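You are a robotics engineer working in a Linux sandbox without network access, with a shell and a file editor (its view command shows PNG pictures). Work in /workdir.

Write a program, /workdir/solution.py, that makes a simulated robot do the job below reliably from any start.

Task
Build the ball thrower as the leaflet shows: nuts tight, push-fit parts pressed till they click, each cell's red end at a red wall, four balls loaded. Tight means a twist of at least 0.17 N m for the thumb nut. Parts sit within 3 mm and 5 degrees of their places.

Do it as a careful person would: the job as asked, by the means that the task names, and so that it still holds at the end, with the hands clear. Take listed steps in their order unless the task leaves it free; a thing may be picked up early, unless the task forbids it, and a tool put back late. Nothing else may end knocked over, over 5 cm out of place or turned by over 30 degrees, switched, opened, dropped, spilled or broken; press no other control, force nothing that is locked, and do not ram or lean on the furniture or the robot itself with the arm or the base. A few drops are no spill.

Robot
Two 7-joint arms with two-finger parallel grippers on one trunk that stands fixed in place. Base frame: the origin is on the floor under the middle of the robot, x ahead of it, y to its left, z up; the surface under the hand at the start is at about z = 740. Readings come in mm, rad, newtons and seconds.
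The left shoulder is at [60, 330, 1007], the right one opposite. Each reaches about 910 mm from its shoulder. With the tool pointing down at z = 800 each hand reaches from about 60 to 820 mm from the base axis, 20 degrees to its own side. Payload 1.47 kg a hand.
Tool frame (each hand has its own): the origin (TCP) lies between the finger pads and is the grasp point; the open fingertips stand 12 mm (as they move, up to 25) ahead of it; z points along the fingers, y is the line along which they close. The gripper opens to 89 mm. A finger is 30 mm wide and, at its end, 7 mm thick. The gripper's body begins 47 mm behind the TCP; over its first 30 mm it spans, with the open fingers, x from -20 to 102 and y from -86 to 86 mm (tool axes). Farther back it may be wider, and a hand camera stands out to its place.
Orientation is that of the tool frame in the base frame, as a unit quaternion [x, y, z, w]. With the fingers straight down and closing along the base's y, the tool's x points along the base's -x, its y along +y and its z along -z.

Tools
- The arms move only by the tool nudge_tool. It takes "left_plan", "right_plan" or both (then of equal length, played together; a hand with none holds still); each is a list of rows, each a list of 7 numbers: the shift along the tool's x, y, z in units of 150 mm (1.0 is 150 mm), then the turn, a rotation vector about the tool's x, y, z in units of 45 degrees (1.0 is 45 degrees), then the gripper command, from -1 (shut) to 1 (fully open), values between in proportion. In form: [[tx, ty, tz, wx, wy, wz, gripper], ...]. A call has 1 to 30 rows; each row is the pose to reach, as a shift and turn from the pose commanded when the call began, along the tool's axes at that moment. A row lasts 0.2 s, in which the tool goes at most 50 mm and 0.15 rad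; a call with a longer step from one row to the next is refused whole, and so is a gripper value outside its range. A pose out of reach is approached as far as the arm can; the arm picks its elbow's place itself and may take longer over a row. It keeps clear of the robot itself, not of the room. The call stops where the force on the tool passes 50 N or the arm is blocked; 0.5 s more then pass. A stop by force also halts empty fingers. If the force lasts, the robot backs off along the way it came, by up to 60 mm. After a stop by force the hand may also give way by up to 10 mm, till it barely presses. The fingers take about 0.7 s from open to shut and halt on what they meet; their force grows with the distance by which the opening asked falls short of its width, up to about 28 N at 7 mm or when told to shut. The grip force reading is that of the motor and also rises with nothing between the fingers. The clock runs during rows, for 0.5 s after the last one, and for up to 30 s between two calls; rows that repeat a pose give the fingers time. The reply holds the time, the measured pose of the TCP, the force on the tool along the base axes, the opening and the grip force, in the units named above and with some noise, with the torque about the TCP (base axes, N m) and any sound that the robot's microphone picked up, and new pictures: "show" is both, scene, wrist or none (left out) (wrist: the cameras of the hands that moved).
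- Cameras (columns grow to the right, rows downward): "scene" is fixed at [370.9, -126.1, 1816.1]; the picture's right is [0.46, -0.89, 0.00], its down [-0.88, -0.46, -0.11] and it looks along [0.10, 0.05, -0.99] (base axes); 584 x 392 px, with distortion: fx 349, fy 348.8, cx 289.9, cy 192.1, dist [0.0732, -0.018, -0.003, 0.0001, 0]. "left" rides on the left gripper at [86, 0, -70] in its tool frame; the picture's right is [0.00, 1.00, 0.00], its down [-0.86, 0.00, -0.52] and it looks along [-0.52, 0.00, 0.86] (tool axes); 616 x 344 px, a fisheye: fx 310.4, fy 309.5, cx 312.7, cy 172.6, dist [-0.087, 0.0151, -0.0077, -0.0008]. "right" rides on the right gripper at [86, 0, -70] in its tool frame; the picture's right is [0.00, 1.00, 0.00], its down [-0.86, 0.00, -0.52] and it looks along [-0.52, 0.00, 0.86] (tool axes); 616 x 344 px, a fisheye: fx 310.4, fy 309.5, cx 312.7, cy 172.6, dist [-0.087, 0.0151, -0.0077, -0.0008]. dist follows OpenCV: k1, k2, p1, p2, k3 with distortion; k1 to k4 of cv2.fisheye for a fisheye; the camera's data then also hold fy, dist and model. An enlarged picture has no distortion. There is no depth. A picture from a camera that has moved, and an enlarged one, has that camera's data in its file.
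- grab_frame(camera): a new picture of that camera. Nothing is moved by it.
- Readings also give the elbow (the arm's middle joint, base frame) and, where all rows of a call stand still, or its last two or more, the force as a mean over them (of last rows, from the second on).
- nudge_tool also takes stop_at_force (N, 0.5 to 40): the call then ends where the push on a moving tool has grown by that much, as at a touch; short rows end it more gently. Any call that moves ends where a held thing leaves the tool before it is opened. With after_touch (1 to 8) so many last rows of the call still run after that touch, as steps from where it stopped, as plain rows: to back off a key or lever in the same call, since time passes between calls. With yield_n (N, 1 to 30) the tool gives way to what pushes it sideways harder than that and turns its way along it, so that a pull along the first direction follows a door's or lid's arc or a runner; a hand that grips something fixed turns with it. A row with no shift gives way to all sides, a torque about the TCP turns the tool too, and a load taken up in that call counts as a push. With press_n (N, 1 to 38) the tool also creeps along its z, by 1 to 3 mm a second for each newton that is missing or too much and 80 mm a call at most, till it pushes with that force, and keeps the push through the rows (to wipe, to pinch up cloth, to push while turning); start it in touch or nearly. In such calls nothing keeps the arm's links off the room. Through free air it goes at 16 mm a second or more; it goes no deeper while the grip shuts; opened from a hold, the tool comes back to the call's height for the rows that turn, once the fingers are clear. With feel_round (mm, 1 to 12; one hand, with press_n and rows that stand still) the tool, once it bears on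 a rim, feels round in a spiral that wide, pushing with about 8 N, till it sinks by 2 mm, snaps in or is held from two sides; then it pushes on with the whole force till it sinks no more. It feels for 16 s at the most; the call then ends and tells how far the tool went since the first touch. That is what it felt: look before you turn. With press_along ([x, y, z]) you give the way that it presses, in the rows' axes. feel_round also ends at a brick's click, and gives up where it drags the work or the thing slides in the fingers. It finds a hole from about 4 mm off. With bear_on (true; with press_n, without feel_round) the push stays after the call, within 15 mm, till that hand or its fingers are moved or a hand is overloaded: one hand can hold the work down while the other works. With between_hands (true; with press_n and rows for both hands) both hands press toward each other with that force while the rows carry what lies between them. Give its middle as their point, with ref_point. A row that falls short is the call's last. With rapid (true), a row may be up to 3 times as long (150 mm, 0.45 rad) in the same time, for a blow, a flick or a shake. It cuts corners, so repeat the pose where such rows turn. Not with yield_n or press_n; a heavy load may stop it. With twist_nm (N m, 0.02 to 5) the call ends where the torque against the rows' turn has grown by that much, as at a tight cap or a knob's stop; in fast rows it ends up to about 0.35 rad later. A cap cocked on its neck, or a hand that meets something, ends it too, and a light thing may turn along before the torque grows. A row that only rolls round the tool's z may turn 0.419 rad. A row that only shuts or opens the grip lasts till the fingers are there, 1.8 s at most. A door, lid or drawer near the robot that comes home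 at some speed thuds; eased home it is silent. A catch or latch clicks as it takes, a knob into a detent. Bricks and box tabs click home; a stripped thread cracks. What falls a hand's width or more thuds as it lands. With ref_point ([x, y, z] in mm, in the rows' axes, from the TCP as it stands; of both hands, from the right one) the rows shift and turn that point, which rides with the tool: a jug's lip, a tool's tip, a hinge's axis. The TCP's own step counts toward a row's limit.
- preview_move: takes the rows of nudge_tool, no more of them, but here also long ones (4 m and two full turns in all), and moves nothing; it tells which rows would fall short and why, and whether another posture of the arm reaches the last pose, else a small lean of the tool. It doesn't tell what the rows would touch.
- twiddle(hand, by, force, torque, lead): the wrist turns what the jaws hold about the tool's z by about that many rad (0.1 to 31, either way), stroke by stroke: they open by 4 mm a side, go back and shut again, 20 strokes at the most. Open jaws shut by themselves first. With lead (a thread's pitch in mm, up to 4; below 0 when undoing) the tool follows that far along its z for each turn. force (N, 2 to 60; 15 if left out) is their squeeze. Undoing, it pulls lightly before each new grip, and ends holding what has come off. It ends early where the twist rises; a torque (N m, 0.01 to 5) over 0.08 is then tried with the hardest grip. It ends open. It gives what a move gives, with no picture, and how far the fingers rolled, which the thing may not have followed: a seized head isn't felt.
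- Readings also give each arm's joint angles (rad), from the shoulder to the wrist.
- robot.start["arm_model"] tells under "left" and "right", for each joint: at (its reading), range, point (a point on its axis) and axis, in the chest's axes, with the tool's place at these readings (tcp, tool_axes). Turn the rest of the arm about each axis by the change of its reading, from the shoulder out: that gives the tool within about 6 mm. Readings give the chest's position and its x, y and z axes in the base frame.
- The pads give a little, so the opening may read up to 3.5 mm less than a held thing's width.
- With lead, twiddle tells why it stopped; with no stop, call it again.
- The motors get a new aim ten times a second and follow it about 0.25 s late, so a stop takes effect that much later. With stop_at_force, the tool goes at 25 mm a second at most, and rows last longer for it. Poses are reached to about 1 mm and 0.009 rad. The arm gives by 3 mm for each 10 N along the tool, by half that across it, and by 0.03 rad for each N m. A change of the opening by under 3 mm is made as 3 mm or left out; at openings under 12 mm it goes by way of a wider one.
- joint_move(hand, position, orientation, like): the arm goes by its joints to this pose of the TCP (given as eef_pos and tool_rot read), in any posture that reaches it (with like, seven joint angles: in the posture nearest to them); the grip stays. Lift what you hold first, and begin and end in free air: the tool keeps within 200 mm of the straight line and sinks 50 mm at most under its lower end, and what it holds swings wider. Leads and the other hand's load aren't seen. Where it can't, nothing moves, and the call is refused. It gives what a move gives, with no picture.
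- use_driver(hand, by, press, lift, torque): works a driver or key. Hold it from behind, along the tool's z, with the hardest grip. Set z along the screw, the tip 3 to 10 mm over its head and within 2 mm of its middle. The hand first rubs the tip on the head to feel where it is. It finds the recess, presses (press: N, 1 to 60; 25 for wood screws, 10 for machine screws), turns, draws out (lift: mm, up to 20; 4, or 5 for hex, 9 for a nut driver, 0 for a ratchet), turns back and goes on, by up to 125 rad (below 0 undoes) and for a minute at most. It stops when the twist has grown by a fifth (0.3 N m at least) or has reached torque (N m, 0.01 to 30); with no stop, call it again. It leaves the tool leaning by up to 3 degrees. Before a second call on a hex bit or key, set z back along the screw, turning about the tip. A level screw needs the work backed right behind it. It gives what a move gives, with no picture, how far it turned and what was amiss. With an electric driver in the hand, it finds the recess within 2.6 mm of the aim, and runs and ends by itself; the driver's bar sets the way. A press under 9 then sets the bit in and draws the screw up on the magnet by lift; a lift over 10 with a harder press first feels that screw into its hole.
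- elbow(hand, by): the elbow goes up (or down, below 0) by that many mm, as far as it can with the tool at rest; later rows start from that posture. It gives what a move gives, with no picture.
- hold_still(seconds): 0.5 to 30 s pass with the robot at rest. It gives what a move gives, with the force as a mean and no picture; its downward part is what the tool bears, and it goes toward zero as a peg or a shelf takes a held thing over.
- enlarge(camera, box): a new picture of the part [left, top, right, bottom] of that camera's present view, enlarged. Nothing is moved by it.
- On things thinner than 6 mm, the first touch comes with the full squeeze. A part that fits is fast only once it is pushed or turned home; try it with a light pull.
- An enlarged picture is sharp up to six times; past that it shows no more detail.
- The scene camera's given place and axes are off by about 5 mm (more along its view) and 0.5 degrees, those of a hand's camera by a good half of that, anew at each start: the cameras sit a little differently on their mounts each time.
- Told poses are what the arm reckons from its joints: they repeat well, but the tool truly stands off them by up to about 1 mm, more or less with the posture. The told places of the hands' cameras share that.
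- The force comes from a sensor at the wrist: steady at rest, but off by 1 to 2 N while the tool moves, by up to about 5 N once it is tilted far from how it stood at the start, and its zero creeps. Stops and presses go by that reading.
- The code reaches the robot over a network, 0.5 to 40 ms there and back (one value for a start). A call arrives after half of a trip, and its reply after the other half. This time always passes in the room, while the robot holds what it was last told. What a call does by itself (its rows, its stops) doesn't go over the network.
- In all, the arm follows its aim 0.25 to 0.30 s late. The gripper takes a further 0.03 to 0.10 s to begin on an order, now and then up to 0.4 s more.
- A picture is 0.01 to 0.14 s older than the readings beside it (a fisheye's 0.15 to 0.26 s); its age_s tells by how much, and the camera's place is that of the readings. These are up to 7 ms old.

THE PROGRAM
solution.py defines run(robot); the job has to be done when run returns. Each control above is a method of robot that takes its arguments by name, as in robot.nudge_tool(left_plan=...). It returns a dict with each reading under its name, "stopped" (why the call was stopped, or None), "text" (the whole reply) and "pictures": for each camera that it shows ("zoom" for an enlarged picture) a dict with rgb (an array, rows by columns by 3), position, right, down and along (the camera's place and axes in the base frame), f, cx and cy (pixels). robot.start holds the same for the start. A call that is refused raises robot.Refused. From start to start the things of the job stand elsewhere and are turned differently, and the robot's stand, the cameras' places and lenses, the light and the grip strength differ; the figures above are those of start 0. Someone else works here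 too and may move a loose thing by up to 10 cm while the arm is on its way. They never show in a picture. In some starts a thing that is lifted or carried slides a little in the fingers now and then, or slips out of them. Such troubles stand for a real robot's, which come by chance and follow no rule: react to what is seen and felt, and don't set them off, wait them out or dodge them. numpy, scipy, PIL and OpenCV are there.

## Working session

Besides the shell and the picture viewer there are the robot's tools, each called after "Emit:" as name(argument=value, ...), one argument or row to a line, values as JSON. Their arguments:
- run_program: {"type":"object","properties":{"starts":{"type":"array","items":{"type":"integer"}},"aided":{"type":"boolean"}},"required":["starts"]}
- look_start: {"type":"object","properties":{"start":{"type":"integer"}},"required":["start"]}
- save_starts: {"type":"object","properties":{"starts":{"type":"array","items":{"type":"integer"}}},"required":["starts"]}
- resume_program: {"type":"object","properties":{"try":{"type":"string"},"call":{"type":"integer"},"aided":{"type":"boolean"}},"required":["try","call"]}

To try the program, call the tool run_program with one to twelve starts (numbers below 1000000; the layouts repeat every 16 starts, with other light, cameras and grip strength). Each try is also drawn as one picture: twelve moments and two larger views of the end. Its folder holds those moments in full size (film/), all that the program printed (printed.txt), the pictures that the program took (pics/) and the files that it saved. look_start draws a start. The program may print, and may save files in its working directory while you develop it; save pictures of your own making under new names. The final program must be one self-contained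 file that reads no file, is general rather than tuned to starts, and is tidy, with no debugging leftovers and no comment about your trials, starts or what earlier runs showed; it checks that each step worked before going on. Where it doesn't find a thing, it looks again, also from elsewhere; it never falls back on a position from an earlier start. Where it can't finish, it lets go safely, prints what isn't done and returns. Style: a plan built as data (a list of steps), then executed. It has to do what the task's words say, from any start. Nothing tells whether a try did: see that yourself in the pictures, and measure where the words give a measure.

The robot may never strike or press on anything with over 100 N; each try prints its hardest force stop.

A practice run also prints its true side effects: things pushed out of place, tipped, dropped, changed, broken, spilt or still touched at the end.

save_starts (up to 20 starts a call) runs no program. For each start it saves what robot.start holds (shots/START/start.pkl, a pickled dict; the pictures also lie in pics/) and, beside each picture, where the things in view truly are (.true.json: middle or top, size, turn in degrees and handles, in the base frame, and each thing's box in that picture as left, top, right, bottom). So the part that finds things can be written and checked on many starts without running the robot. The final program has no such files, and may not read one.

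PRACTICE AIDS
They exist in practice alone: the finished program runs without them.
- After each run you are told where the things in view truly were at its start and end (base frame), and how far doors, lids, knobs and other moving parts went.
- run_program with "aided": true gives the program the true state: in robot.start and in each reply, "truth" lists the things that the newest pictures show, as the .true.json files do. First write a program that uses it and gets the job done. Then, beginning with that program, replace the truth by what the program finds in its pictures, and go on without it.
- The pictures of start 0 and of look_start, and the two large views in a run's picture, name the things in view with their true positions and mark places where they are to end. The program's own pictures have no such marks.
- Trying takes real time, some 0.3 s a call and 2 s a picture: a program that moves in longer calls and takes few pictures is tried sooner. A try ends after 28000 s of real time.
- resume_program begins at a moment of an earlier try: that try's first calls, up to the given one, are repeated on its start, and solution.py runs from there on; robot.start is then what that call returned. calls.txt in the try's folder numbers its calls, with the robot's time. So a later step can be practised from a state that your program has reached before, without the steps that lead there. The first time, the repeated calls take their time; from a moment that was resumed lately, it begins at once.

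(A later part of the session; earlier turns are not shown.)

```bash
cd /workdir; cat src/55_moves.py
```

```text
# ---------------------------------------------------------------- choosing poses and ways for the hands

def cheapest(costs, surcharge, tries=24):
    """The least cost and its index, once surcharge(index) is added; that is worked out only where it matters."""
    best = (np.inf, None)
    for place in np.argsort(costs, axis=None)[:tries]:
        index = np.unravel_index(place, costs.shape)
        if costs[index] >= best[0]:
            break
        best = min(best, (costs[index] + surcharge(index), index), key=lambda option: option[0])
    return best


def arched(way, lift, slope):
    """The way with each pose lifted by that much at least, and so that it rises and falls no steeper than the slope."""
    apart = np.linalg.norm(way.p[:, None, :2] - way.p[:, :2], axis=-1)
    return Pose(np.c_[way.p[:, :2], (way.p[:, 2] + lift - slope * apart).max(1)], way.R)


def low_wrist(tools):
    """The middle of the arm's wrist at these poses of the tool, should it hang as low as it can."""
    along = tools.R[..., 2]
    return tools.p - 247 * along + 76 * unit(along * along[..., 2:] - Z)


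def undersides(way, opening, thinned):
    """Points of the hand, and under the wrist, at each pose of a way."""
    ring = [(0, 0, -55), *(turn(Z, yaw) @ (45, 0, -40) for yaw in range(0, 360, 60))]
    return np.hstack([way.each(hand_shape(round(opening)).points[::thinned]), low_wrist(way)[:, None] + ring])


@functools.lru_cache(maxsize=None)
def holds(kind, count):
    """The ways to hold a part by its first grips: the tool's poses in its frame, their widths and their costs."""
    found, frames = [], {"x": turn(Z, 90), "y": np.eye(3), "z": turn(X, 90)}
    for (order, grip), flip, pitch, aside in itertools.product(
            enumerate(kind.grips[:count]), (0, 180), range(-180, 180, 10), (0, -5, 5, -9, 9)):
        R = frames[grip.axis] @ down(flip, pitch)
        for rank, depth in enumerate(grip.depths if kind.period == 360 or grip.axis == "z" or not flip else ()):
            pose = Pose(grip.point + R @ [aside, 0, depth - finger_reach(grip.width)], R)
            if clearance(pose(hand_shape(round(grip.width + 3)).points), [(kind.shape, Pose())], 1) > 0.5:
                found.append((pose, grip.width, 0.5 * order + 0.8 * rank + abs(aside) / 8))
    poses, widths, costs = zip(*found)
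    return Pose.stack(poses), np.array(widths), np.array(costs)


@dataclass
class Grasp:
    """A way to carry a part from the pose source to the pose target; hold is the tool's pose in the part's frame."""
    cost: float = np.inf
    arm: Arm = None
    hold: Pose = None
    width: float = 0
    opening: float = 0    # of the fingers on their way to it
    source: Pose = None
    target: Pose = None

    @property
    def lean(self):
        """How far the tool leans at the target (degrees)."""
        return angle_between((self.target * self.hold).R[:, 2], -Z)


class Planner:
    def __init__(self, bench, arms):
        self.bench, self.arms = bench, arms

    def strain(self, arm, tools):
        """The arm's strain at these poses, and more where hand or forearm is beside the mat: a wall may stand there."""
        bulk = self.bench.mat.inverse()(tools.each(np.array([(25, 0, -80), (0, 0, -400)])))
        beside = abs(bulk[..., 0]).max(-1) - self.bench.mat_size[0] / 2
        return arm.strain(tools) + np.where(beside < 40, np.maximum(0, beside + 25) / 15, np.inf)

    def crowding(self, tool, openings, solids, held=None):
        """How tight the room is for the hand on its way down to that pose; infinite if it would touch something.

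        held: the solid that it grips there, which the open fingers have to pass.
        """
        bench, hands = self.bench, [tool(hand_shape(round(opening)).points) for opening in openings]
        if held and clearance(np.vstack([hands[-1][::2] + rise * Z for rise in (7, 15, 30, 50)]), [held], 1) < 0.5:
            return np.inf
        if clearance(low_wrist(tool)[None], solids, 60) < 60:
            return np.inf
        points = np.vstack(hands)
        near_leaflet = max(0, bench.into_leaflet(points[::5]).max())
        points = points[points[:, 2] < bench.level + 250]
        room = clearance(np.vstack([points, points[::3] + 20 * Z, points[::3] + 45 * Z]), solids)
        return np.inf if room < 0.6 or near_leaflet > 50 else 3 / room - 3 / 8 + near_leaflet / 8

    def effort(self, arm, tools, widths, rise, floor, slack=0):
        """What it costs the arm to stand at these poses and that far above them, with the fingers widths apart.

        Where the fingertips would reach under the floor, by slack at most, the part has to be let go from higher up.
        """
        height, (nod, roll, dip) = tools.p[..., 2] - floor, np.moveaxis(tools.R[..., 2, :], -1, 0)
        tips = height + dip * (finger_reach(widths) - 0.6) - 15.6 * abs(nod) - (widths / 2 + 6) * abs(roll)
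        body = height + np.minimum(111 * nod - 61 * dip - 16 * abs(roll), -55 * nod - 78 * dip - 51 * abs(roll))
        possible = (dip < -0.48) & (abs(roll) < 0.3) & (tips > 0.6 - slack) & (body > 6 + np.minimum(tips, 0))
        strain = np.full(dip.shape, np.inf)
        strain[possible] = np.maximum(self.strain(arm, tools[possible]), arm.strain(tools[possible].raised(rise)))
        return strain + np.degrees(np.arccos(np.clip(-dip, -1, 1))) / 15 + 5 * abs(roll) + np.maximum(0, -tips) / 2

    def grasp(self, arms, part, poses, targets, step=None, afterwards=None):
        """The best way for one of the arms to take the part from one of these poses to one of the targets.

        With a step, the target is its seat; else they are places on the mat, and afterwards is what each costs later on.
        """
        if not (poses and targets):
            return Grasp()
        kind, level, solids = part.kind, self.bench.level, self.bench.obstacles(part)
        hold, widths, own = holds(kind, 1 if step else None)
        sources = Pose.stack([each for pose in poses for each in kind.likenesses(Pose(pose.p) if kind is BALL else pose)])
        tools = sources[None] * hold[:, None]
        floor = min(level, poses[0](kind.shape.points)[:, 2].min() + 1.5)
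        picks = np.array([self.effort(arm, tools, widths[:, None], 45, floor) for arm in arms])
        for missed in part.missed:
            alike = (abs(tools.R[..., 1] @ missed.R[:, 1]) > 0.85) & (tools.R[..., 2] @ missed.R[:, 2] > 0.93)
            picks += 4 * alike * np.maximum(0, 1 - np.linalg.norm(tools.p - missed.p, axis=-1) / 30)
        usable = np.isfinite(picks).any((0, 2))
        hold, widths, own, picks = hold[usable], widths[usable], own[usable], picks[:, usable]
        ends = [kind.likenesses(target) for target in targets]
        later = 0 if afterwards is None else np.repeat(afterwards, [len(each) for each in ends])
        ends, rise = Pose.stack(sum(ends, [])), step.entry + 12 if step else 20
        tools = ends[None] * hold[:, None]
        puts = np.array([self.effort(arm, tools, widths[:, None], rise, level, 6) for arm in arms]) + later
        least, chosen = own + picks.min(-1) + puts.min(-1), {}

        @functools.lru_cache(maxsize=None)
        def tightness(poses, k, way, gaps):
            return self.crowding(poses[k] * hold[way], widths[way] + (0, gaps), solids, (kind.shape, poses[k]))

        def surcharge(index):
            for gaps, extra in ((14, 0), (7, 2)):
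                pick, source = cheapest(picks[index], lambda k: tightness(sources, k, index[1], gaps))
                if source is not None:
                    put, end = cheapest(puts[index], lambda k: tightness(ends, k, index[1], 8))
                    chosen[index] = source, end, gaps
                    return own[index[1]] + extra + pick + put - least[index]
            return np.inf

        cost, index = cheapest(least, surcharge, 400)
        if index is None:
            return Grasp()
        (source, end, gaps), width = chosen[index], widths[index[1]]
        return Grasp(cost, arms[index[0]], hold[index[1]], width, width + gaps, sources[source], ends[end])

    def ease(self, part, pose, grasp):
        """What it would cost to take the part at that pose in the way of the grasp."""
        tools, solids = Pose.stack(part.kind.likenesses(pose)) * grasp.hold, self.bench.solids(part)
        return cheapest(self.effort(grasp.arm, tools, grasp.width, 45, self.bench.level),
                        lambda k: self.crowding(tools[k], (grasp.width + 14,), solids), 4)[0]

    def relay(self, part, step, seat, direct):
        """A grasp that sets the part down on the mat, in the place and the way up that leave the least to do.

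        It works back from the seat: first the way up that the part has there, then those that are a quarter turn from it.
        """
        kind, goals, costs = part.kind, [], []
        for R in sorted(rests(kind), key=kind.tilt):
            if kind.tilt(R) > kind.tilt(part.pose.R) + (1 if direct.arm else 45):
                break
            yaws = range(0, 360, 30) if kind.period or abs(R[2, 2]) < 0.9 else [0]
            places = [resting(kind.shape, turn(Z, yaw) @ R, spot, self.bench.level)
                      for spot in self.bench.free_spots(part, R) for yaw in yaws]
            onward = [self.grasp([arm], part, places, goals, None, costs) if goals else self.grasp([arm], part, places, [seat], step)
                      for arm in self.arms]
            onward = [each for each in onward if each.arm and (goals or not direct.arm or each.lean + 15 <= direct.lean)]
            if onward:
                eased = [(place, min(self.ease(part, place, each) + each.cost for each in onward)) for place in places]
                eased = [(each.source, each.cost + 9) for each in onward] + [each for each in eased if each[1] < np.inf]
                places, later = map(list, zip(*eased))
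                grasp = self.grasp(self.arms, part, [part.pose], places, None, later)
                if grasp.arm:
                    return grasp
                goals, costs = goals + places, costs + later
            elif not goals:
                break
        return Grasp()

    def next_move(self, step, patient):
        """The part to take for that step, the grasp, and whether that brings it to its seat.

        If patient, it would rather be set down and taken afresh than be fitted with a leaning hand.
        """
        seat = self.bench.base.pose * step.handover
        parts = sorted(self.bench.those("loose", kind=step.kind), key=lambda part: step.kind.tilt(part.pose.R))
        parts = [part for part in parts if self.bench.over_base(part.middle)] or parts
        part, direct = min(((part, self.grasp(self.arms, part, [part.pose], [seat], step)) for part in parts),
                           key=lambda option: option[1].cost)
        if not direct.arm or patient and direct.lean > 15 and step.kind is not BALL:
            relay = self.relay(part, step, seat, direct)
            if relay.arm:
                return part, relay, False
        return part, direct, True

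    def drag(self, part):
        """An arm, a pose in which its shut fingertips touch the part's top, and a shift toward more room."""
        points, solids = part.pose(part.kind.shape.points), self.bench.solids(part)
        top = points[points[:, 2] > points[:, 2].max() - 1].mean(0)
        shifts = [turn(Z, yaw) @ (25, 0, 0) for yaw in range(0, 360, 20)]
        room = [clearance(points[::3] + shift + 6 * Z, solids) + clearance(top[None] + shift, solids, 50) / 10
                - max(0, self.bench.off_mat(top + shift) + 30) / 5 for shift in shifts]
        shift = shifts[np.argsort(room)[-1 - len(part.missed) % 5]]
        tools = Pose.stack([Pose(top + finger_reach(0) * Z, down(yaw)) for yaw in range(0, 360, 15)])
        return *self.stand(tools, 0, solids, costs=2 - 2 * abs(tools.R[..., 0] @ unit(shift))), shift

    def bare_place(self, part, grasp, held):
        """The tool's pose in which the held part would rest on the bare mat near by, or else where it came from."""
        arm, turns = grasp.arm, ((grasp.arm.aim * held).R, grasp.source.R)
        places = [resting(part.kind.shape, R, spot, self.bench.level) for R in turns for spot in self.bench.free_spots(part, R)]
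        tools = Pose.stack([grasp.source, *places]) * held.inverse()
        costs = np.r_[20, np.linalg.norm(tools.p[1:] - arm.aim.p, axis=-1) / 60]
        return self.stand(tools, grasp.width + 8, self.bench.solids(), [arm], costs)[1]

    def stand(self, tools, opening, solids, arms=None, costs=0.0):
        """The best arm and the best of the poses for a hand to stand at."""
        arms = arms or self.arms
        efforts = np.array([self.strain(arm, tools) + costs for arm in arms])
        _, index = cheapest(efforts, lambda index: self.crowding(tools[index[1:]], (opening,), solids), 60)
        if index is None:
            raise Trouble("neither hand can get there")
        return arms[index[0]], tools[index[1:]]

    def viewpoint(self, point, distance, avoid=(), arms=None, along=None):
        """An arm and a pose from which its camera sees the point well, from another side than the cameras to avoid."""
        sight = CAMERA.p + distance * np.array([-0.326, 0, 0.946])
        turns = [down(yaw, pitch) for yaw in range(0, 360, 15) for pitch in (-30, -15, 0, 15, 30)]
        tools = Pose.stack([Pose(point - R @ sight, R) for R in turns])
        rays = unit(tools.R @ (sight - CAMERA.p))
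        costs = angle_between(rays, -Z) / 40 if along is None else angle_between(rays, along) / 8
        costs = costs + angle_between(tools.R[..., 2], -Z) / 40
        for eye in avoid:
            costs = costs + np.maximum(0, 30 - angle_between(rays, point - eye)) / 10
        return self.stand(tools, FULL_OPENING, self.bench.solids(), arms, costs)

    def fingertips(self, part, arms=None):
        """An arm and a pose in which its fingertips touch the part where it can be pressed."""
        x, z, gap = part.step.top
        point = self.bench.base.pose(np.add(part.step.place, (x, 0, z + self.bench.misfit(part, part.step)[1])))
        turns = [down(yaw, pitch) for yaw in range(0, 360, 15) for pitch in (0, -10, 10, -20, 20, -30, 30)]
        tools = Pose.stack([Pose(point - R @ (-14 * np.sign(R[2, 0].round(3)), 0, finger_reach(gap) - 0.6), R) for R in turns])
        return self.stand(tools, gap, self.bench.solids(part), arms, angle_between(tools.R[..., 2], -Z) / 5)

    def route(self, arm, goal):
        """Corners of an empty hand's way to the goal. It gives the loose things a wide berth: they may have been moved."""
        way = in_steps([arm.aim, *arm.sweep(arm.aim, goal)], 25, 15)
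        hand = undersides(way, arm.opening, 5)
        lift = (self.bench.skyline(28, 124)(hand) + 17 - hand[..., 2]).max(1)
        arch = arched(way, np.maximum(lift, 0), 0.5)
        return [arch[0], *arch, arch[-1], goal]

    def carry(self, arm, goal, shape, held):
        """Corners of the way on which a held shape is least high over the mat and least long over other things.

        Each way tried steps aside into a lane, follows that, and steps to the goal; it turns on one of these legs.
        """
        bench, start, skyline = self.bench, arm.aim, self.bench.skyline(18, 18)
        turns, across = [start.R, *(corner.R for corner in arm.sweep(start, goal))], bench.mat.R[:, 1]

        def laid_out(out, back, turning, thinned):
            places = [start.p, start.p + out * across, goal.p + back * across, goal.p]
            corners = [*(Pose(place, start.R) for place in places[:turning]),
                       *map(Pose, np.linspace(places[turning], places[turning + 1], len(turns)), turns),
                       *(Pose(place, goal.R) for place in places[turning + 2:])]
            way = in_steps([a for a, b in zip(corners, corners[1:]) if max(a.gap(b)) > 0.01] + [goal], 17, 8)
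            load = way.each(held(spread_over(shape.points, 600 // thinned)))
            body = np.hstack([load, undersides(way, arm.width, 3 * thinned)])
            lift, covered = (skyline(body) + 12 - body[..., 2]).max(1), skyline(load).max(1) > bench.level + 9
            lift[[0, -1]] = np.maximum(lift[[0, -1]], (17, 0))
            for k in np.flatnonzero(covered[:-1] & covered[1:])[::-1]:
                lift[k] = max(lift[k], lift[k + 1] + way.p[k + 1, 2] - way.p[k, 2])
            arch = arched(way, lift, 5)
            fall = load[..., 2].min(1) + arch.p[:, 2] - way.p[:, 2] - bench.level
            risk = (fall * (1 + 2 * covered) + 15 * np.minimum(self.strain(arm, arch), 500)
                    + 3 * np.maximum(0, bench.off_mat(load.mean(1)) + 20)
                    + 10 * np.maximum(0, bench.into_leaflet(body).max(1)))
            return risk.sum() + risk[1:] @ abs(np.diff(arch.p[:, 2])) / 17, arch

        best = min(itertools.product(range(-120, 121, 40), range(-150, 151, 50), range(3)),
                   key=lambda choice: laid_out(*choice, 8)[0])
        arch = laid_out(*best, 1)[1]
        return [arch[0], *arch, arch[-1], goal]
```

```bash
cd /workdir; cat src/50_bench.py; cat build.sh; cat dev/x_log.py dev/x_run.py dev/x_drop.py
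```

```text
# ---------------------------------------------------------------- what is on the bench

@dataclass(eq=False)
class Thing:
    kind: Kind
    state: str = "lost"    # lost, loose, held or fitted
    pose: Pose = None      # where it was last seen
    flat: bool = True      # whether it lies flat on the mat
    step: Step = None      # the step that it is fitted for
    home: bool = False     # whether it has clicked, or is tight
    missed: list = field(default_factory=list)   # the tool's poses in the grasps that failed on it

    @property
    def solid(self):
        return self.kind.shape, self.pose

    @property
    def middle(self):
        return self.pose(self.kind.shape.middle)

    def corners(self, margin=0.0):
        return self.pose(self.kind.shape.corners(margin))


@dataclass
class Sighting:
    """A part's pose as a picture shows it."""
    kind: Kind
    pose: Pose
    flat: bool
    support: float    # the share of its edges that the picture bears out
    match: float      # the share of its skin that has the right colour
    in_view: float    # the share of its skin that is neither hidden nor outside the picture

    @property
    def merit(self):
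        return (self.support + 0.5 * self.match + 0.08 * self.flat) * min(1, 0.3 + self.in_view)

    @property
    def likely(self):
        edges = self.support / self.kind.usual
        return self.in_view > 0.2 and (edges > 0.62 and self.match > 0.55 or edges > 0.9 and self.match > 0.35)

    @property
    def sure(self):
        return self.likely and self.support > 0.82 * self.kind.usual


class Bench:
    """The mat and the kit, as far as they have been seen."""

    def __init__(self):
        self.base = Thing(BASE)
        self.things = [self.base] + [Thing(step.kind) for step in PLAN]
        self.level = TABLE + 5   # the height of the mat's top
        self.floor = np.stack(np.meshgrid(np.arange(150, 1000, 4.0), np.arange(-800, 800, 4.0)), -1)
        self.bare = np.zeros(self.floor.shape[:2], bool)
        self.mat = self.mat_size = None

    @property
    def grid(self):
        return np.dstack([self.floor, np.full(self.bare.shape, self.level)])

    def those(self, *states, kind=None):
        return [thing for thing in self.things if thing.state in states and kind in (None, thing.kind)]

    def solids(self, *but):
        return [thing.solid for thing in self.those("loose", "fitted") if thing not in but]

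    def obstacles(self, part):
        """What the fingers must keep clear of when they take that part."""
        solids, along = self.solids(part), part.pose.R[:, 2]
        if part.kind is CELL and abs(along[2]) < 0.2:
            solids.append((PEGS, Pose((*part.middle[:2], self.level), turn(Z, np.degrees(np.arctan2(along[1], along[0]))))))
        return solids

    def skyline(self, berth=28, loose_berth=28):
        """A function that tells for points how high the highest thing within berth of each one's place is."""
        def cells(points):
            index = np.clip(((points[..., 1::-1] - self.floor[0, 0, ::-1]) / 4 + 0.5).astype(int), 0, np.subtract(self.bare.shape, 1))
            return index[..., 0], index[..., 1]

        heights = np.full(self.bare.shape, self.level + 8)
        for thing in self.things:
            if thing.pose and thing.state != "held":
                skin, tops = thing.pose(thing.kind.shape.points), np.zeros(self.bare.shape, np.float32)
                np.maximum.at(tops, cells(skin), skin[:, 2])
                width = 2 * ((berth if thing.state == "fitted" else loose_berth) // 4) + 1
                heights = np.maximum(heights, cv2.dilate(tops, np.ones((width, width))))
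        return lambda points: heights[cells(points)]

    def missing(self):
        return [kind for kind in KINDS if self.those("lost", kind=kind)]

    # ---- the mat

    def note_mat(self, view):
        """Notes where the bare mat shows, and the oblong that all of it fills: its x runs to the right, its y away."""
        grid = self.grid
        green = view.sample(view.gains, grid, MAT) * (unit(view.camera.p - grid)[..., 2] > 0.4) > 0.5
        self.bare |= cv2.morphologyEx(green.astype(np.uint8), cv2.MORPH_OPEN, np.ones((3, 3))) > 0
        count, patches, stats, _ = cv2.connectedComponentsWithStats(cv2.dilate(self.bare.astype(np.uint8), np.ones((5, 5))))
        if count > 1:
            cells = self.floor[(patches == 1 + stats[1:, cv2.CC_STAT_AREA].argmax()) & self.bare]
            middle, size, heading = cv2.minAreaRect(cells.astype(np.float32))
            self.mat = Pose((*middle, self.level), turn(Z, wrap(heading + 90 * (size[0] > size[1]), 180) - 90))
            self.mat_size = np.array([max(size), min(size)])

    def off_mat(self, points):
        return (abs(self.mat.inverse()(points)[..., :2]) - self.mat_size / 2).max(-1)

    def into_leaflet(self, points):
        """How far the points reach into the room behind the mat, where the leaflet leans."""
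        _, back, up = np.moveaxis(self.mat.inverse()(points), -1, 0)
        return back - self.mat_size[1] / 2 - 25 - 0.25 * up

    def fresh_gains(self, view, solids):
        """The view's gains for what is not known yet, without the table's wood and the leaflet's white."""
        gains = unexplained(view, solids)
        for colour, (sides, back) in ((WOOD, (0, 0)), (WHITE, (200, 22))):
            (left, front), (right, rear) = -self.mat_size / 2 - sides, self.mat_size / 2 + (sides, back)
            corners = [(left, front, 0), (right, front, 0), (right, rear, 0), (left, rear, 0)]
            rim = np.vstack([np.linspace(a, b, 40) for a, b in zip(corners, corners[1:] + corners[:1])])
            within = cv2.fillPoly(np.zeros(view.size[::-1], np.uint8),
                                  [np.clip(view.project(self.mat(rim)), -3000, 3000).astype(np.int32)], 1)
            gains[colour][within == 0] = -0.5
        return gains

    def free_spots(self, part, R):
        """The roomiest bare places on the mat for the part, turned by R."""
        taken, shape = ~self.bare, part.kind.shape
        for thing in self.those("loose", "fitted"):
            if thing is not part:
                local = thing.pose.inverse()(np.dstack([self.floor, np.full(taken.shape, thing.middle[2])]))
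                taken |= ((local > thing.kind.shape.low - 5) & (local < thing.kind.shape.high + 5)).all(-1)
        room = 4 * cv2.distanceTransform((~taken).astype(np.uint8), cv2.DIST_L2, 5)
        spots = []
        while room.max() > np.hypot(*(R @ (shape.points - shape.middle).T)[:2]).max() + 14 and len(spots) < 10:
            spots.append(self.grid.reshape(-1, 3)[room.argmax()])
            room[np.linalg.norm(self.floor - spots[-1][:2], axis=-1) < 50] = 0
        return spots

    # ---- the base

    def thrower(self, *but):
        return Assembly(BASE.shape, [(thing.kind.shape, self.base.pose.inverse() * thing.pose)
                                     for thing in self.those("fitted") if thing not in but and thing.kind is not BALL])

    def set_level(self, level):
        for thing in self.those("loose", "fitted"):
            thing.pose = thing.pose.raised(level - self.level)
        self.level = level

    def set_base(self, at, heading):
        """Puts the base, and with it all that is fitted, flat on the mat."""
        pose = Pose((*at[:2], self.level), turn(Z, heading))
        for thing in self.those("fitted"):
            thing.pose = pose * self.base.pose.inverse() * thing.pose
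        self.base.pose, self.base.state = pose, "loose"

    def over_base(self, point):
        return self.base.pose is not None and (abs(self.base.pose.inverse()(point)[:2]) < BASE.shape.high[:2] + 15).all()

    def measure_base(self, view, focus, others, *but):
        """Measures the base round the focus, a point in its frame; others: solids that are in the way.

        A picture tells distances poorly, so the base is moved along the line of sight onto the mat. Returns that shift.
        """
        others, thrower = others + self.solids(self.base, *self.those("fitted"), *but), self.thrower(*but)
        near, far = (fit(view, thrower, self.base.pose, (doubt, doubt, 2, 0.2, 0.2, doubt / 3), others, 2 * doubt)
                     for doubt in (2, 7))
        seen, support = far if far[1] > max(near[1] + 0.02, 0.27) else near
        if support < 0.24 + 0.015 * np.linalg.norm((seen.p - self.base.pose.p)[:2]):
            self.base.state = "lost"
            raise Trouble("the base is not where it was")
        sight = seen(focus) - view.camera.p
        shift = sight * (self.level + focus[2] - seen(focus)[2]) / sight[2]
        self.set_base(seen(focus) + shift - turn(Z, seen.heading) @ focus, seen.heading)
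        return shift

    def misfit(self, part, step):
        """How far the part is from that step's place: sideways, upward and in degrees."""
        seat = part.kind.nearest(self.base.pose * step.seat, part.pose)
        off = part.middle - seat(part.kind.shape.middle)
        return float(np.hypot(*off[:2])), float(off[2]), seat.gap(part.pose)[1]

    def seated(self, step):
        """The part that is in that step's seat, or None."""
        for part in self.those("fitted", "loose", kind=step.kind):
            if part.step is step and part.state == "fitted":
                return part
        for part in self.those("loose", kind=step.kind):
            aside, above, askew = self.misfit(part, step)
            if aside < 3.5 and -5 - step.inside < above < step.inside + 1 and askew < 8:
                part.state, part.step = "fitted", step
                return part
        return None

    # ---- the loose parts

    def borne(self, kind, pose, solids):
        """Whether something would bear a part at that pose: the table, the mat, a low stand on it, or one of the solids."""
        points = pose(kind.shape.points[::5])
        height, room = points[:, 2].min() - self.level, clearance(points, solids)
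        return height > (-5 if self.off_mat(points).max() < 0 else -13) and room > -4 and (height < 16 or room < 6)

    def measure(self, view, kind, guess, others, doubt=3.0):
        """Fits a loose part, both as lying flat on the mat and as propped up."""
        tries = [(guess * Pose(slide * X), (doubt, doubt, doubt, 3, 3, 5), False)
                 for slide in ((0, -5, 5, -10, 10) if kind is PLATE else (0,))]
        for pose in [laid_flat(kind, pose, view.camera.p, self.level) for pose, _, _ in tries]:
            if pose:
                tries.append((pose, (doubt, doubt, 0.1 if self.base.pose else 4, 0.1, 0.1, 5), True))
        sightings, shape = [], self.thrower() if kind is BASE else kind.shape
        for pose, spread, flat in tries:
            pose, support = fit(view, shape, pose, spread, others, doubt + 2)
            support *= 1 if flat or kind is BASE or self.borne(kind, pose, others) else 0.6
            pose = knob_way_up(view, pose, others) if kind is KNOB else pose
            sightings.append(Sighting(kind, pose, flat, support, *agreement(view, shape, pose, others)))
        return max(sightings, key=lambda sighting: sighting.merit)

    def identify(self, view, kind, guess, turns, others):
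        """The best reading of an enlarged picture as a part of that kind, somewhere near the guess.

        With more than one turn that it may lie in, it may also be propped up on other things.
        """
        gains, ticks = self.fresh_gains(view, others), np.linspace(-1, 1, 41) * kind.shape.radius
        near = guess(kind.coloured) + np.stack(np.meshgrid(ticks, ticks, [0]), -1).reshape(-1, 3)
        guesses = [guess]
        for spot in colour_spots(view, gains, kind, near, 1):
            guesses += [pose for _, pose in flat_poses(view, gains, kind, spot, turns, self.tops(spot))[:2 + len(turns)]]
            if len(turns) > 1:
                top = self.skyline()(np.linspace(spot, (spot + view.camera.p) / 2)).max() + kind.shape.radius
                guesses += [pose for _, pose in loose_poses(view, gains, kind, spot, self.level, min(top, self.level + 130))[:6]]
        best = self.best_of(view, kind, guesses, others)
        if not best.sure:
            best = self.best_of(view, kind, [best.pose], others)
        if kind.period == 360 and abs(best.pose.R[2, 2]) > 0.9 and best.match > 0.5 and best.support < 0.95 * kind.usual:
            spins = range(0, 360, 20 if kind is FEEDER else 180)
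            best = self.best_of(view, kind, [best.pose * Pose(R=turn(Z, spin)) for spin in spins], others)
        return best

    def best_of(self, view, kind, guesses, others):
        return max((self.measure(view, kind, guess, others, 3 + kind.shape.radius / 25) for guess in guesses),
                   key=lambda sighting: sighting.merit)

    def tops(self, spot):
        """The heights at which something may lie there."""
        if self.base.state == "loose" and self.over_base(spot):
            return [self.level, self.level + DECK]
        return [self.level if self.off_mat(spot) < 10 else TABLE]

    def forget_gone(self, view, fingers):
        """Gives up the loose things that the picture plainly shows are no longer in their places."""
        for thing in self.those("loose"):
            steep = unit(view.camera.p - thing.middle)[2] > 0.6
            if thing is not self.base and steep and view.scale(thing.middle) * thing.kind.shape.radius > 14:
                match, in_view = agreement(view, *thing.solid, [fingers, *self.solids(thing)])
                if in_view > 0.7 and match < 0.25:
                    thing.state = "lost"

    def discover(self, arm, view, tumbled):
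        """Looks for the missing things in the arm's wide picture, and checks each find in an enlarged one."""
        for kind in self.missing():
            turns = rests(kind)[:None if tumbled and kind is not BASE else 1]
            others = [arm.fingers, *self.solids(*(self.those("fitted") if kind is BASE else ()))]
            gains, sightings = self.fresh_gains(view, others), []
            grid = self.grid.reshape(-1, 3) + (0 if tumbled else kind.coloured[2]) * Z
            grid = grid[(unit(view.camera.p - grid)[:, 2] > 0.66) & (self.into_leaflet(grid) < 10)
                        & (self.off_mat(grid) < (300 if tumbled else 40))]
            wanted = len(self.those("lost", kind=kind))
            guesses = [flat_poses(view, gains, kind, spot, turns, self.tops(spot))[0]
                       for spot in colour_spots(view, gains, kind, grid, wanted + 2)]
            if kind is BASE and self.base.pose and view.within(view.project(self.base.middle), 50):
                guesses = [(1, self.base.pose), *((1, guess) for _, guess in guesses)]
            for share, guess in guesses:
                if share > 0.15 and sum(each.sure for each in sightings) < wanted:
                    found = [(kind.shape, each.pose) for each in sightings if each.sure]
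                    if clearance(guess(kind.shape.middle)[None], found) > 3:
                        close = arm.look_at(guess(kind.shape.corners(10)))
                        sightings.append(self.identify(close, kind, guess, turns, others + found))
            for sighting in sorted(sightings, key=lambda each: -each.merit):
                self.adopt(sighting)

    def adopt(self, sighting):
        kind, middle = sighting.kind, sighting.pose(sighting.kind.shape.middle)
        lost = self.those("lost", kind=kind)
        if not (lost and sighting.likely and sighting.in_view > 0.65 and self.into_leaflet(middle) < 20):
            return
        if kind is BASE:
            self.set_level(self.level if self.base.pose else sighting.pose.p[2])
            self.set_base(sighting.pose.p, sighting.pose.heading)
        elif clearance(middle[None], self.solids()) > 1:
            thing = min(lost, key=lambda thing: np.linalg.norm(thing.middle - middle) if thing.pose else np.inf)
            thing.state, thing.pose, thing.flat = "loose", sighting.pose, sighting.flat


#!/bin/bash
cd /workdir; cat src/[0-9]*.py "$@" | python3 -c "import sys; print(sys.stdin.read().rstrip())" > solution.py; python3 -c "import ast;ast.parse(open('solution.py').read())"; wc -l solution.py
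import pickle, time, base64, os, json
_log=open('log.txt','w'); _say=print
def log(*a): _log.write(' '.join(str(x) for x in a)+'\n'); _log.flush()
def print(*a): log('PRINT',*a); _say(*a)
np.set_printoptions(precision=2, suppress=True, linewidth=200)
def rel(a,b):
    return np.r_[b.inverse()(a.p),np.degrees(Rotation.from_matrix(b.R.T@a.R).as_rotvec())]
CALLS=[0]; NOW=[0.]; VERBOSE=False
def wrapm(cls,name,after=None,before=None):
    old=getattr(cls,name)
    def new(self,*a,**k):
        if before: before(self,*a,**k)
        t=time.process_time(); r=old(self,*a,**k)
        if after: after(self,r,time.process_time()-t,*a,**k)
        return r
    setattr(cls,name,new)
def _called(self,r,t,name,**a):
    CALLS[0]+=1; NOW[0]=r.get('time_s',NOW[0])
    if name not in('grab_frame','enlarge'):
        extra={k:v for k,v in a.items() if not k.endswith('_plan') and k not in('press_along','like','position','orientation')}
        lines=[l for l in r['text'].split('\n') if not l.startswith(('left_','right_','time_s','chest')) and 'joints allow' not in l]
        if self.side=='left' and r['left_elbow'][1]>345: lines.append(f"ELBOW {np.array(r['left_elbow'])} j1 {self.angles[0]}")
        if extra or r['stopped'] or VERBOSE or lines: log(f"     #{CALLS[0]} [{r['time_s']:.1f}] {name.replace('nudge_tool','')} {extra} p {self.pose.p} F {np.array(r[self.side+'_wrist_force'])} M {np.array(r[self.side+'_moment'])} w {self.width} |",' / '.join(lines).replace('the force on the tool changed by as much as was asked; the commanded pose now lies on the row\'s line, as far along as the tool got','touch')[:300])
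wrapm(Arm,'call',_called)
def _tag(self,v,t,*a): v.n=CALLS[0]; pickle.dump((self.side,self.mount.p,self.green,(self.pose.p,self.pose.R),self.width),open(f'v{v.n:03d}.pk','wb'))
wrapm(Arm,'look',_tag); wrapm(Arm,'look_at',_tag)
def overlay(name,v,things,occ=()):
    im=(255*(v.rgb/255.)**0.65).astype(np.uint8).copy()
    for (sh,po),col in zip(things,[(255,0,255),(0,255,255),(255,255,0)]*9):
        P,T=edge_points(v,sh,po,[t for t in things if t[1] is not po]+list(occ),3000)
        for q in v.project(po(P)): cv2.circle(im,tuple((q*16).astype(int)),13,col,-1,cv2.LINE_AA,4)
    cv2.imwrite(name+'.jpg',im[::-1,::-1,::-1])
def kit(b,p): return b.base.pose.inverse()(p) if b.base.pose else p
def _ident(self,s,t,view,kind,guess,turns,others):
    log(f'   #{view.n} identify {kind.name} at {kit(self,s.pose.p)} up {s.pose.R[2]} sup {s.support:.2f} match {s.match:.2f} flat {s.flat} sure {s.sure} cpu {t:.1f}')
    overlay(f'o{view.n:03d}_{kind.name.split()[-1]}',view,[(kind.shape,s.pose)],others)
wrapm(Bench,'identify',_ident)
_fg=Bench.forget_gone
def _forget(self,view,f):
    before=self.those('loose'); _fg(self,view,f)
    for t in before:
        if t.state=='lost': log(f'   #{view.n} GONE',t.kind.name,kit(self,t.pose.p))
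Bench.forget_gone=_forget
wrapm(Bench,'discover',lambda self,r,t,arm,view,tumbled:log(f'  #{view.n} [{NOW[0]}] looked round {arm.side} eye {kit(self,view.camera.p)} missing',[k.name for k in self.missing()],f'cpu {t:.1f} level {self.level:.1f}'))
wrapm(Arm,'grip',None,lambda self,opening: opening>0 and abs(self.twist)>0.1 and log(f'  TWIST {-self.twist:.2f}'))
def misf(b,part,step):
    seat=part.kind.nearest(b.base.pose*step.seat,part.pose); return np.r_[b.base.pose.R.T@(part.pose.p-seat.p),rel(part.pose,seat)[3:]]
_fit=fit; FITS=[]
def fit(view,shape,guess,*a,**k):
    r=_fit(view,shape,guess,*a,**k); FITS.append((view,shape,guess,r)); del FITS[:-40]; return r
def isof(f,shape): return f[1] is shape or getattr(f[1],'shape',None) is shape
def lastfit(shape): return next(f for f in FITS[::-1] if isof(f,shape))
def _next(self,r,t,step,patient):
    part,g,direct=r
    if not g.arm: return log(f'  plan NONE from {kit(self.bench,part.pose.p)} up {part.pose.R[2]} cpu {t:.1f}')
    log(f'  plan {g.arm.side} cost {g.cost:.1f} lean {angle_between((g.source*g.hold).R[:,2],-Z):.0f},{g.lean:.0f} w {g.width} from {kit(self.bench,part.pose.p)} up {part.pose.R[2]}'+('' if direct else f' RELAY to {kit(self.bench,g.target.p)} up {g.target.R[2]}')+f' cpu {t:.1f}')
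wrapm(Planner,'next_move',_next)
def _loc(self,r,t,arm,part):
    v,_,g,(p,q)=lastfit(part.kind.shape); log(f'  #{v.n} located {part.kind.name} {kit(self.bench,part.pose.p)} flat {part.flat} sup {q:.2f}')
    if PICS: overlay(f'o{v.n:03d}_locate',v,[part.solid],[arm.fingers])
wrapm(Builder,'locate',_loc)
def _pick(self,r,t,part,g):
    if not r: log('  re-plan',rel(part.pose,g.source)); return
    log(f'  [{NOW[0]}] picked w {g.arm.width} in hand vs plan {rel(g.arm.pose*self.load.pose,g.arm.pose*g.hold.inverse())} sup {self.load.support:.2f}')
wrapm(Builder,'pick',_pick)
_cl=Builder.check_load
def _check(self,view):
    old=self.load.pose; n=len([f for f in FITS if f[0] is view]); _cl(self,view); L=self.load; fs=[f for f in FITS if f[0] is view and isof(f,L.part.kind.shape)]
    d=np.r_[L.pose(L.part.kind.shape.middle)-old(L.part.kind.shape.middle),np.degrees(Rotation.from_matrix(L.pose.R@old.R.T).as_rotvec())]
    log(f'  #{view.n} load moved {d} sup',[round(f[3][1],2) for f in fs],'w',L.grasp.arm.width)
    if PICS: overlay(f'o{view.n:03d}_load',view,[(L.shape,L.part.pose),(BASE.shape,self.bench.base.pose)],[L.grasp.arm.fingers]+self.bench.solids(self.bench.base))
Builder.check_load=_check
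_mb=Bench.measure_base
def _base(self,view,*a,**k):
    old=self.base.pose; sh=np.zeros(3)
    try: sh=_mb(self,view,*a,**k); return sh
    finally: log(f'  #{view.n} base {rel(self.base.pose,old)[[0,1,5]]} camera dz {sh[2]:.1f} sup {FITS[-2][3][1]:.2f} {FITS[-1][3][1]:.2f} level {self.level:.1f}')
Bench.measure_base=_base
GOAL=[None]
def _ins0(self,arm,step,seat,feel): GOAL[0]=seat*self.load.pose.inverse(),self.bench.base.pose.R
def _off(arm): return np.r_[GOAL[0][1].T@(arm.pose.p-GOAL[0][0].p),rel(arm.pose,GOAL[0][0])[3:]] if GOAL[0] else ''
def _ins(self,r,t,arm,step,seat,feel): log(f'  inserted {r} clicked {arm.clicked} off {_off(arm)}'); GOAL[0]=None
wrapm(Builder,'insert',_ins,_ins0)
wrapm(Arm,'creep',lambda self,r,t,*a,**k: GOAL[0] and r and log('      touch at',_off(self)))
wrapm(Arm,'press',lambda self,r,t,*a,**k: GOAL[0] and log('      pressed to',_off(self)))
_in=Builder.inspect
def _inspect(self,arm,part,step):
    try: return _in(self,arm,part,step)
    finally:
        v,_,g,(p,q)=lastfit(part.kind.shape); m=agreement(v,part.kind.shape,p,[arm.fingers,*self.bench.solids(part)])
        log(f'  #{v.n} [{NOW[0]}] inspect {part.state} {misf(self.bench,part,step)} sup {q:.2f} ({q/part.kind.usual:.2f}) match {m[0]:.2f} view {m[1]:.2f}')
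        if PICS: overlay(f'o{v.n:03d}_inspect',v,[(part.kind.shape,p)],[arm.fingers]+self.bench.solids(part))
Builder.inspect=_inspect
PICS=True
wrapm(Builder,'gauge',lambda self,r,t,arm: log(f'  gauged {arm.side} level {arm.level:.1f} mount {arm.mount.p}'))
wrapm(Builder,'look_at_tube',lambda self,r,t: log(f'  #{CALLS[0]} tube {self.lookout[0].side} eye {self.lookout[1](CAMERA.p)} green',np.array([r[s]-(self.empty[s] if self.empty else 0) for s in r])))
class Cap(Exception): pass
def _cap(self,*a,**k):
    if time.time()-T0>CAP: raise Cap()
wrapm(Arm,'call',None,_cap)
def dump(b,k):
    pp=lambda p:None if p is None else (p.p,p.R); be=b.bench
    S=dict(calls=CALLS[0],k=k,level=be.level,bare=np.packbits(be.bare),mat=(pp(be.mat),be.mat_size),
      things=[(t.state,pp(t.pose),t.flat,PLAN.index(t.step) if t.step else None,t.home) for t in be.things],
      arms=[(pp(a.mount),a.calibrated,a.green,pp(a.aim),a.opening,a.level) for a in b.arms],
      readings={k:v for k,v in b.arms[0].readings.items() if k!='pictures'},lens=LENS[0])
    pickle.dump(S,open(f'state{k:02d}.pk','wb'))
LENS=[None]
def _step0(self,step):
    k=PLAN.index(step); dump(self,k); log(f'=== {k} {step.name} after call {CALLS[0]} t={NOW[0]} real {time.time()-T0:.0f}')
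wrapm(Builder,'carry_out',None,_step0)
T0=time.time()
def run(robot):
    first=0
    if BLOB:
        import zlib
        S=pickle.loads(zlib.decompress(base64.b64decode(BLOB))); LENS[0]=S['lens']; first=S['k']; CALLS[0]=S['calls']
        robot.start={**S['readings'],**robot.start,'pictures':{k:{**v,'rgb':np.zeros((344,616,3),np.uint8)} for k,v in S['lens'].items()}}
        b=Builder(robot); be=b.bench; P=lambda p:None if p is None else Pose(*p)
        be.level=S['level'] if 'level' in S else 748.; be.bare=np.unpackbits(S['bare'])[:be.bare.size].reshape(be.bare.shape)>0; be.mat,be.mat_size=P(S['mat'][0]),S['mat'][1]
        for t,(s,p,f,k,h) in zip(be.things,S['things']): t.state,t.pose,t.flat,t.step,t.home=s,P(p),f,None if k is None else PLAN[k],h
        for a,(m,c,g,aim,o,*l) in zip(b.arms,S['arms']): a.mount,a.calibrated,a.green,a.aim,a.opening,a.level=P(m),c,g,P(aim),o,(l or [748.])[0]
        b.survey=lambda:None
    else:
        LENS[0]={k:{a:x for a,x in v.items() if a!='rgb'} for k,v in robot.start['pictures'].items()}
        b=Builder(robot)
    try: b.build(PLAN[first:LAST])
    except Cap: log('CAPPED')
    except Exception:
        import traceback; log(traceback.format_exc()); raise
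    log('END',NOW[0],f'real {time.time()-T0:.0f} cpu {time.process_time():.0f}')
BLOB=None; LAST=20; CAP=3000
# practice only: opens the fingers on the way, to test the recovery
DROP=dict(armed=None,done=set(),step=None); RNG=np.random.default_rng(int(time.time()*1000)%100000); DROPS=range(20); SCREW=False
_call=Arm.call
def _dcall(self,name,**a):
    key=self.side+'_plan'
    if DROP['armed'] is not None and name=='nudge_tool' and self is DROP['arm']:
        rows=np.array(a[key]); far=np.cumsum(np.linalg.norm(np.diff(np.vstack([np.zeros(3),rows[:,:3]*150]),axis=0),axis=1))
        k=int(np.searchsorted(far,min(DROP['armed'],far[-1]-15))); DROP['armed']=None
        rows[max(0,k-1):,6]=min(1,2*(self.width+22)/FULL_OPENING-1); rows=rows[:k+3]
        r=_call(self,name,**{key:rows.tolist()}); log('  DROPPED at',kit(BENCH[0],self.pose.p),'after',far[k].round())
        self.aim=self.pose; _call(self,name,**{key:[[0,0,-0.12,0,0,0,rows[-1,6]]]}); r=_call(self,name,**{key:[[0,0,0,0,0,0,-1]]})
        return {**r,'stopped':'dropped for the test'}
    return _call(self,name,**a)
Arm.call=_dcall
BENCH=[None]
_travel=Builder.travel
def _dtravel(self,arm,goal,opening=None):
    BENCH[0]=self.bench
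    if opening is None and DROP['step'] in DROPS and DROP['step'] not in DROP['done']:
        DROP['arm']=arm; DROP['done'].add(DROP['step']); DROP['armed']=RNG.uniform(40,220)
    _travel(self,arm,goal,opening)
Builder.travel=_dtravel
_co=Builder.carry_out
def _dco(self,step):
    DROP['step']=PLAN.index(step)
    try: _co(self,step)
    except DeadEnd as e:
        log('FAILED',step.name,e)
        try: self.let_go()
        except Trouble as e: log(e)
Builder.carry_out=_dco
_sh=Builder.screw_home
def _dsh(self,part):
    if SCREW: return _sh(self,part)
    part.home=True
Builder.screw_home=_dsh
def _truth(self,r,t,view,kind,guess,turns,others):
    T=ARMS[0].get('truth') if ARMS[0] else None
    if T and self.base.pose:
        T=T['things'] if isinstance(T,dict) and 'things' in T else T
        try:
            m=r.pose(kind.shape.middle); c=[(np.linalg.norm(np.array(x['centre'])-m),x) for x in T if kind.name.split()[-1] in x['name']]
            if c: d,x=min(c,key=lambda c:c[0]); log(f"      truth: off {d:.1f} size {x.get('size')}")
        except Exception as e: log('truth?',e,str(T)[:300])
ARMS=[None]
wrapm(Bench,'identify',_truth)
wrapm(Builder,'survey',None,lambda self:ARMS.__setitem__(0,self.arms[0].readings))
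CAP=4200
```

```bash
cd /workdir; cat dev/t29.py; echo ------; cat dev/t31.py; echo ------; cat dev/t32.py; echo -----; cat dev/t34.py; cat dev/mkresume.py; ls runs | tail -30
```

```text
exec(open('/workdir/dev/t21.py').read())
class Fake:
    def __init__(s,st): s.start=st
def world(s):
    st=pickle.load(open(f'/workdir/shots/{s}/start.pkl','rb')); b=Builder(Fake(st)); be=b.bench; tr=truth(s); be.level=748.
    be.mat=tr[0][1]*Pose((0,52,0)); be.mat_size=np.array([820.,320]); be.bare=be.off_mat(be.grid)<0
    for x0,x1,y0,y1 in ((140,200,-35,-15),(140,200,85,105),(300,360,-70,15),(-365,-275,-65,-45)):
        q=tr[0][1].inverse()(be.grid); be.bare&=~((q[...,0]>x0)&(q[...,0]<x1)&(q[...,1]>y0)&(q[...,1]<y1))
    for k,p in tr: t=be.those('lost',kind=k)[0]; t.state='loose'; t.pose=p
    return b
def chain(b,step,most=6):
    out=[]; be=b.bench; T=0
    for n in range(most):
        t=time.time(); part,g,direct=b.planner.next_move(step,True); T=max(T,time.time()-t)
        if not g.arm: out.append('NONE'); return out,False,T
        lean0=angle_between((g.source*g.hold).R[:,2],-Z); part.pose=g.target
        out.append(f"{g.arm.side[0].upper()}{g.cost:.1f}"+(f'/{lean0:.0f},{g.lean:.0f}' if max(g.lean,lean0)>1 else '')+('' if direct else f'>{step.kind.tilt(g.target.R):.0f}@'+','.join(map(str,be.base.pose.inverse()(g.target.p)[:2].round().astype(int)))))
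        if direct: part.state,part.step='fitted',step; part.pose=part.kind.nearest(be.base.pose*step.seat,part.pose); return out,True,T
    return out,False,T
if sys.argv[0].endswith('t29.py'):
  for s in map(int,sys.argv[1:]):
    b=world(s); out=[]; T=0
    for step in PLAN:
        o,ok,t=chain(b,step); T=max(T,t); out.append(step.kind.name.split()[-1][:3]+':'+'+'.join(o))
    print(s,*out,f'max {T:.1f}s',flush=True)
------
exec(open('/workdir/dev/t29.py').read())
seed=int(sys.argv[1]); rng=np.random.default_rng(seed); T0=time.time()
steps=[int(a) for a in sys.argv[2:]]
for k in steps:
  step=PLAN[k]
  for ri,R in enumerate(rests(step.kind)):
    for rep in range(2):
        s=int(rng.integers(16)); b=world(s); be=b.bench
        for st in PLAN[:k]:
            part=be.those('loose',kind=st.kind)[0]; part.state,part.step='fitted',st; part.pose=be.base.pose*st.seat
        ps=be.those('loose',kind=step.kind); part=ps[0]
        for o in ps[1:]: o.kind=Kind(o.kind.name+'x',o.kind.shape,0,0)
        a,c=part.middle,be.base.pose(step.place)
        for _ in range(300):
            at=a+rng.random()*(c-a)+rng.normal(0,25,3); q=be.base.pose.inverse()(at)
            lev=748+(DECK if (abs(q[:2])<(119,84)).all() else 0)
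            pose=resting(step.kind.shape,turn(Z,rng.uniform(0,360))@R,at,lev)
            if clearance(pose.raised(1)(step.kind.shape.points),be.solids(part))>0.3 and be.off_mat(at)<-10: break
        else: print('no place'); continue
        part.pose=pose; o,ok,t=chain(b,step)
        print('  ' if ok else '!!',k,step.kind.name,'up',R[2].round(1),'lay',s,'at',q[:2].round(),'deck' if lev>750 else 'mat','+'.join(o),f'{t:.0f}s',flush=True)
------
exec(open('/workdir/dev/t29.py').read())
rng=np.random.default_rng(0)
k=4; step=PLAN[k]
for s in (12,0,3):
  for R in rests(PLATE)[:2]:
    for at,yaw in (((160,10),90),((165,10),70),((200,10),90),((150,10),90),((250,20),10)):
        b=world(s); be=b.bench
        for st in PLAN[:k]:
            part=be.those('loose',kind=st.kind)[0]; part.state,part.step='fitted',st; part.pose=be.base.pose*st.seat
        part=be.those('loose',kind=PLATE)[0]
        part.pose=resting(PLATE.shape,be.base.pose.R@turn(Z,yaw)@R,be.base.pose((*at,0)),748)
        c=clearance(part.pose.raised(1)(PLATE.shape.points),be.solids(part))
        print(s,R[2],at,yaw,f'{c:.1f}',chain(b,step))
-----
exec(open('/workdir/dev/t29.py').read())
tiles=[]
for s in map(int,sys.argv[1:]):
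    b=world(s); be=b.bench; im=np.full((520,1400,3),255,np.uint8); px=lambda p:tuple(((be.base.pose.inverse()(p)[:2]*(1.5,-1.5))+(700,340)).astype(int).tolist())
    for t in be.things:
        for q in t.pose(t.kind.shape.points[::3]): cv2.circle(im,px(q),1,(200,200,200),-1)
    for k,step in enumerate(PLAN):
        for n in range(4):
            part,g,direct=b.planner.next_move(step,True); arm=g.arm
            arm.aim=g.source*g.hold; arm.readings[arm.side+'_joint angles']=arm.upright_angles(arm.aim); arm.readings[arm.side+'_grip_width']=g.width; part.state='held'
            goal=g.target.raised(step.entry+9 if direct else 20)*g.hold; t=time.time()
            way=b.planner.carry(arm,goal,part.kind.shape,g.hold.inverse()); t=time.time()-t
            L=[(w*g.hold.inverse())(part.kind.shape.points[::5]) for w in way]; H=[l[:,2].min()-748 for l in L]
            col=tuple(int(c) for c in cv2.applyColorMap(np.uint8([[k*37%256]]),cv2.COLORMAP_JET)[0,0]*0.8)
            for a,c,h in zip(L,L[1:],H[1:]): cv2.line(im,px(a.mean(0)),px(c.mean(0)),col,1+int(h/30))
            print(s,step.name,arm.side[0],'' if direct else 'relay',f'turn {arm.aim.gap(goal)[1]:.0f} strain {b.planner.strain(arm,Pose.stack(way)).max():.1f} {t:.1f}s',' '.join(f'{h:.0f}' for h in H[1:-2:2]),'|',round(H[-1]))
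            part.pose=g.target; part.state='loose'
            if direct: part.state,part.step='fitted',step; part.pose=part.kind.nearest(be.base.pose*step.seat,part.pose); break
    tiles.append(im)
cv2.imwrite('/tmp/o.png',np.vstack(tiles))
import sys,pickle,base64,zlib
run,step=sys.argv[1],int(sys.argv[2]); raw=open(f'/workdir/runs/{run}/state{step:02d}.pk','rb').read()
open('/workdir/dev/x_blob.py','w').write('BLOB=%r\n'%base64.b64encode(zlib.compress(raw))+''.join(a+'\n' for a in sys.argv[3:]))
print('resume',run,'call',pickle.loads(raw)['calls'])
033_start21
033_start28
034_start21
034_start28
035_start17
035_start176
035_start18
035_start19
035_start20
035_start23
035_start25
035_start29
036_start209
036_start211
036_start212
036_start215
037_start216
037_start221
037_start224
037_start226
037_start229
038_start230
038_start233
038_start234
038_start235
038_start236
038_start238
038_start239
039_start239
040_start239
```

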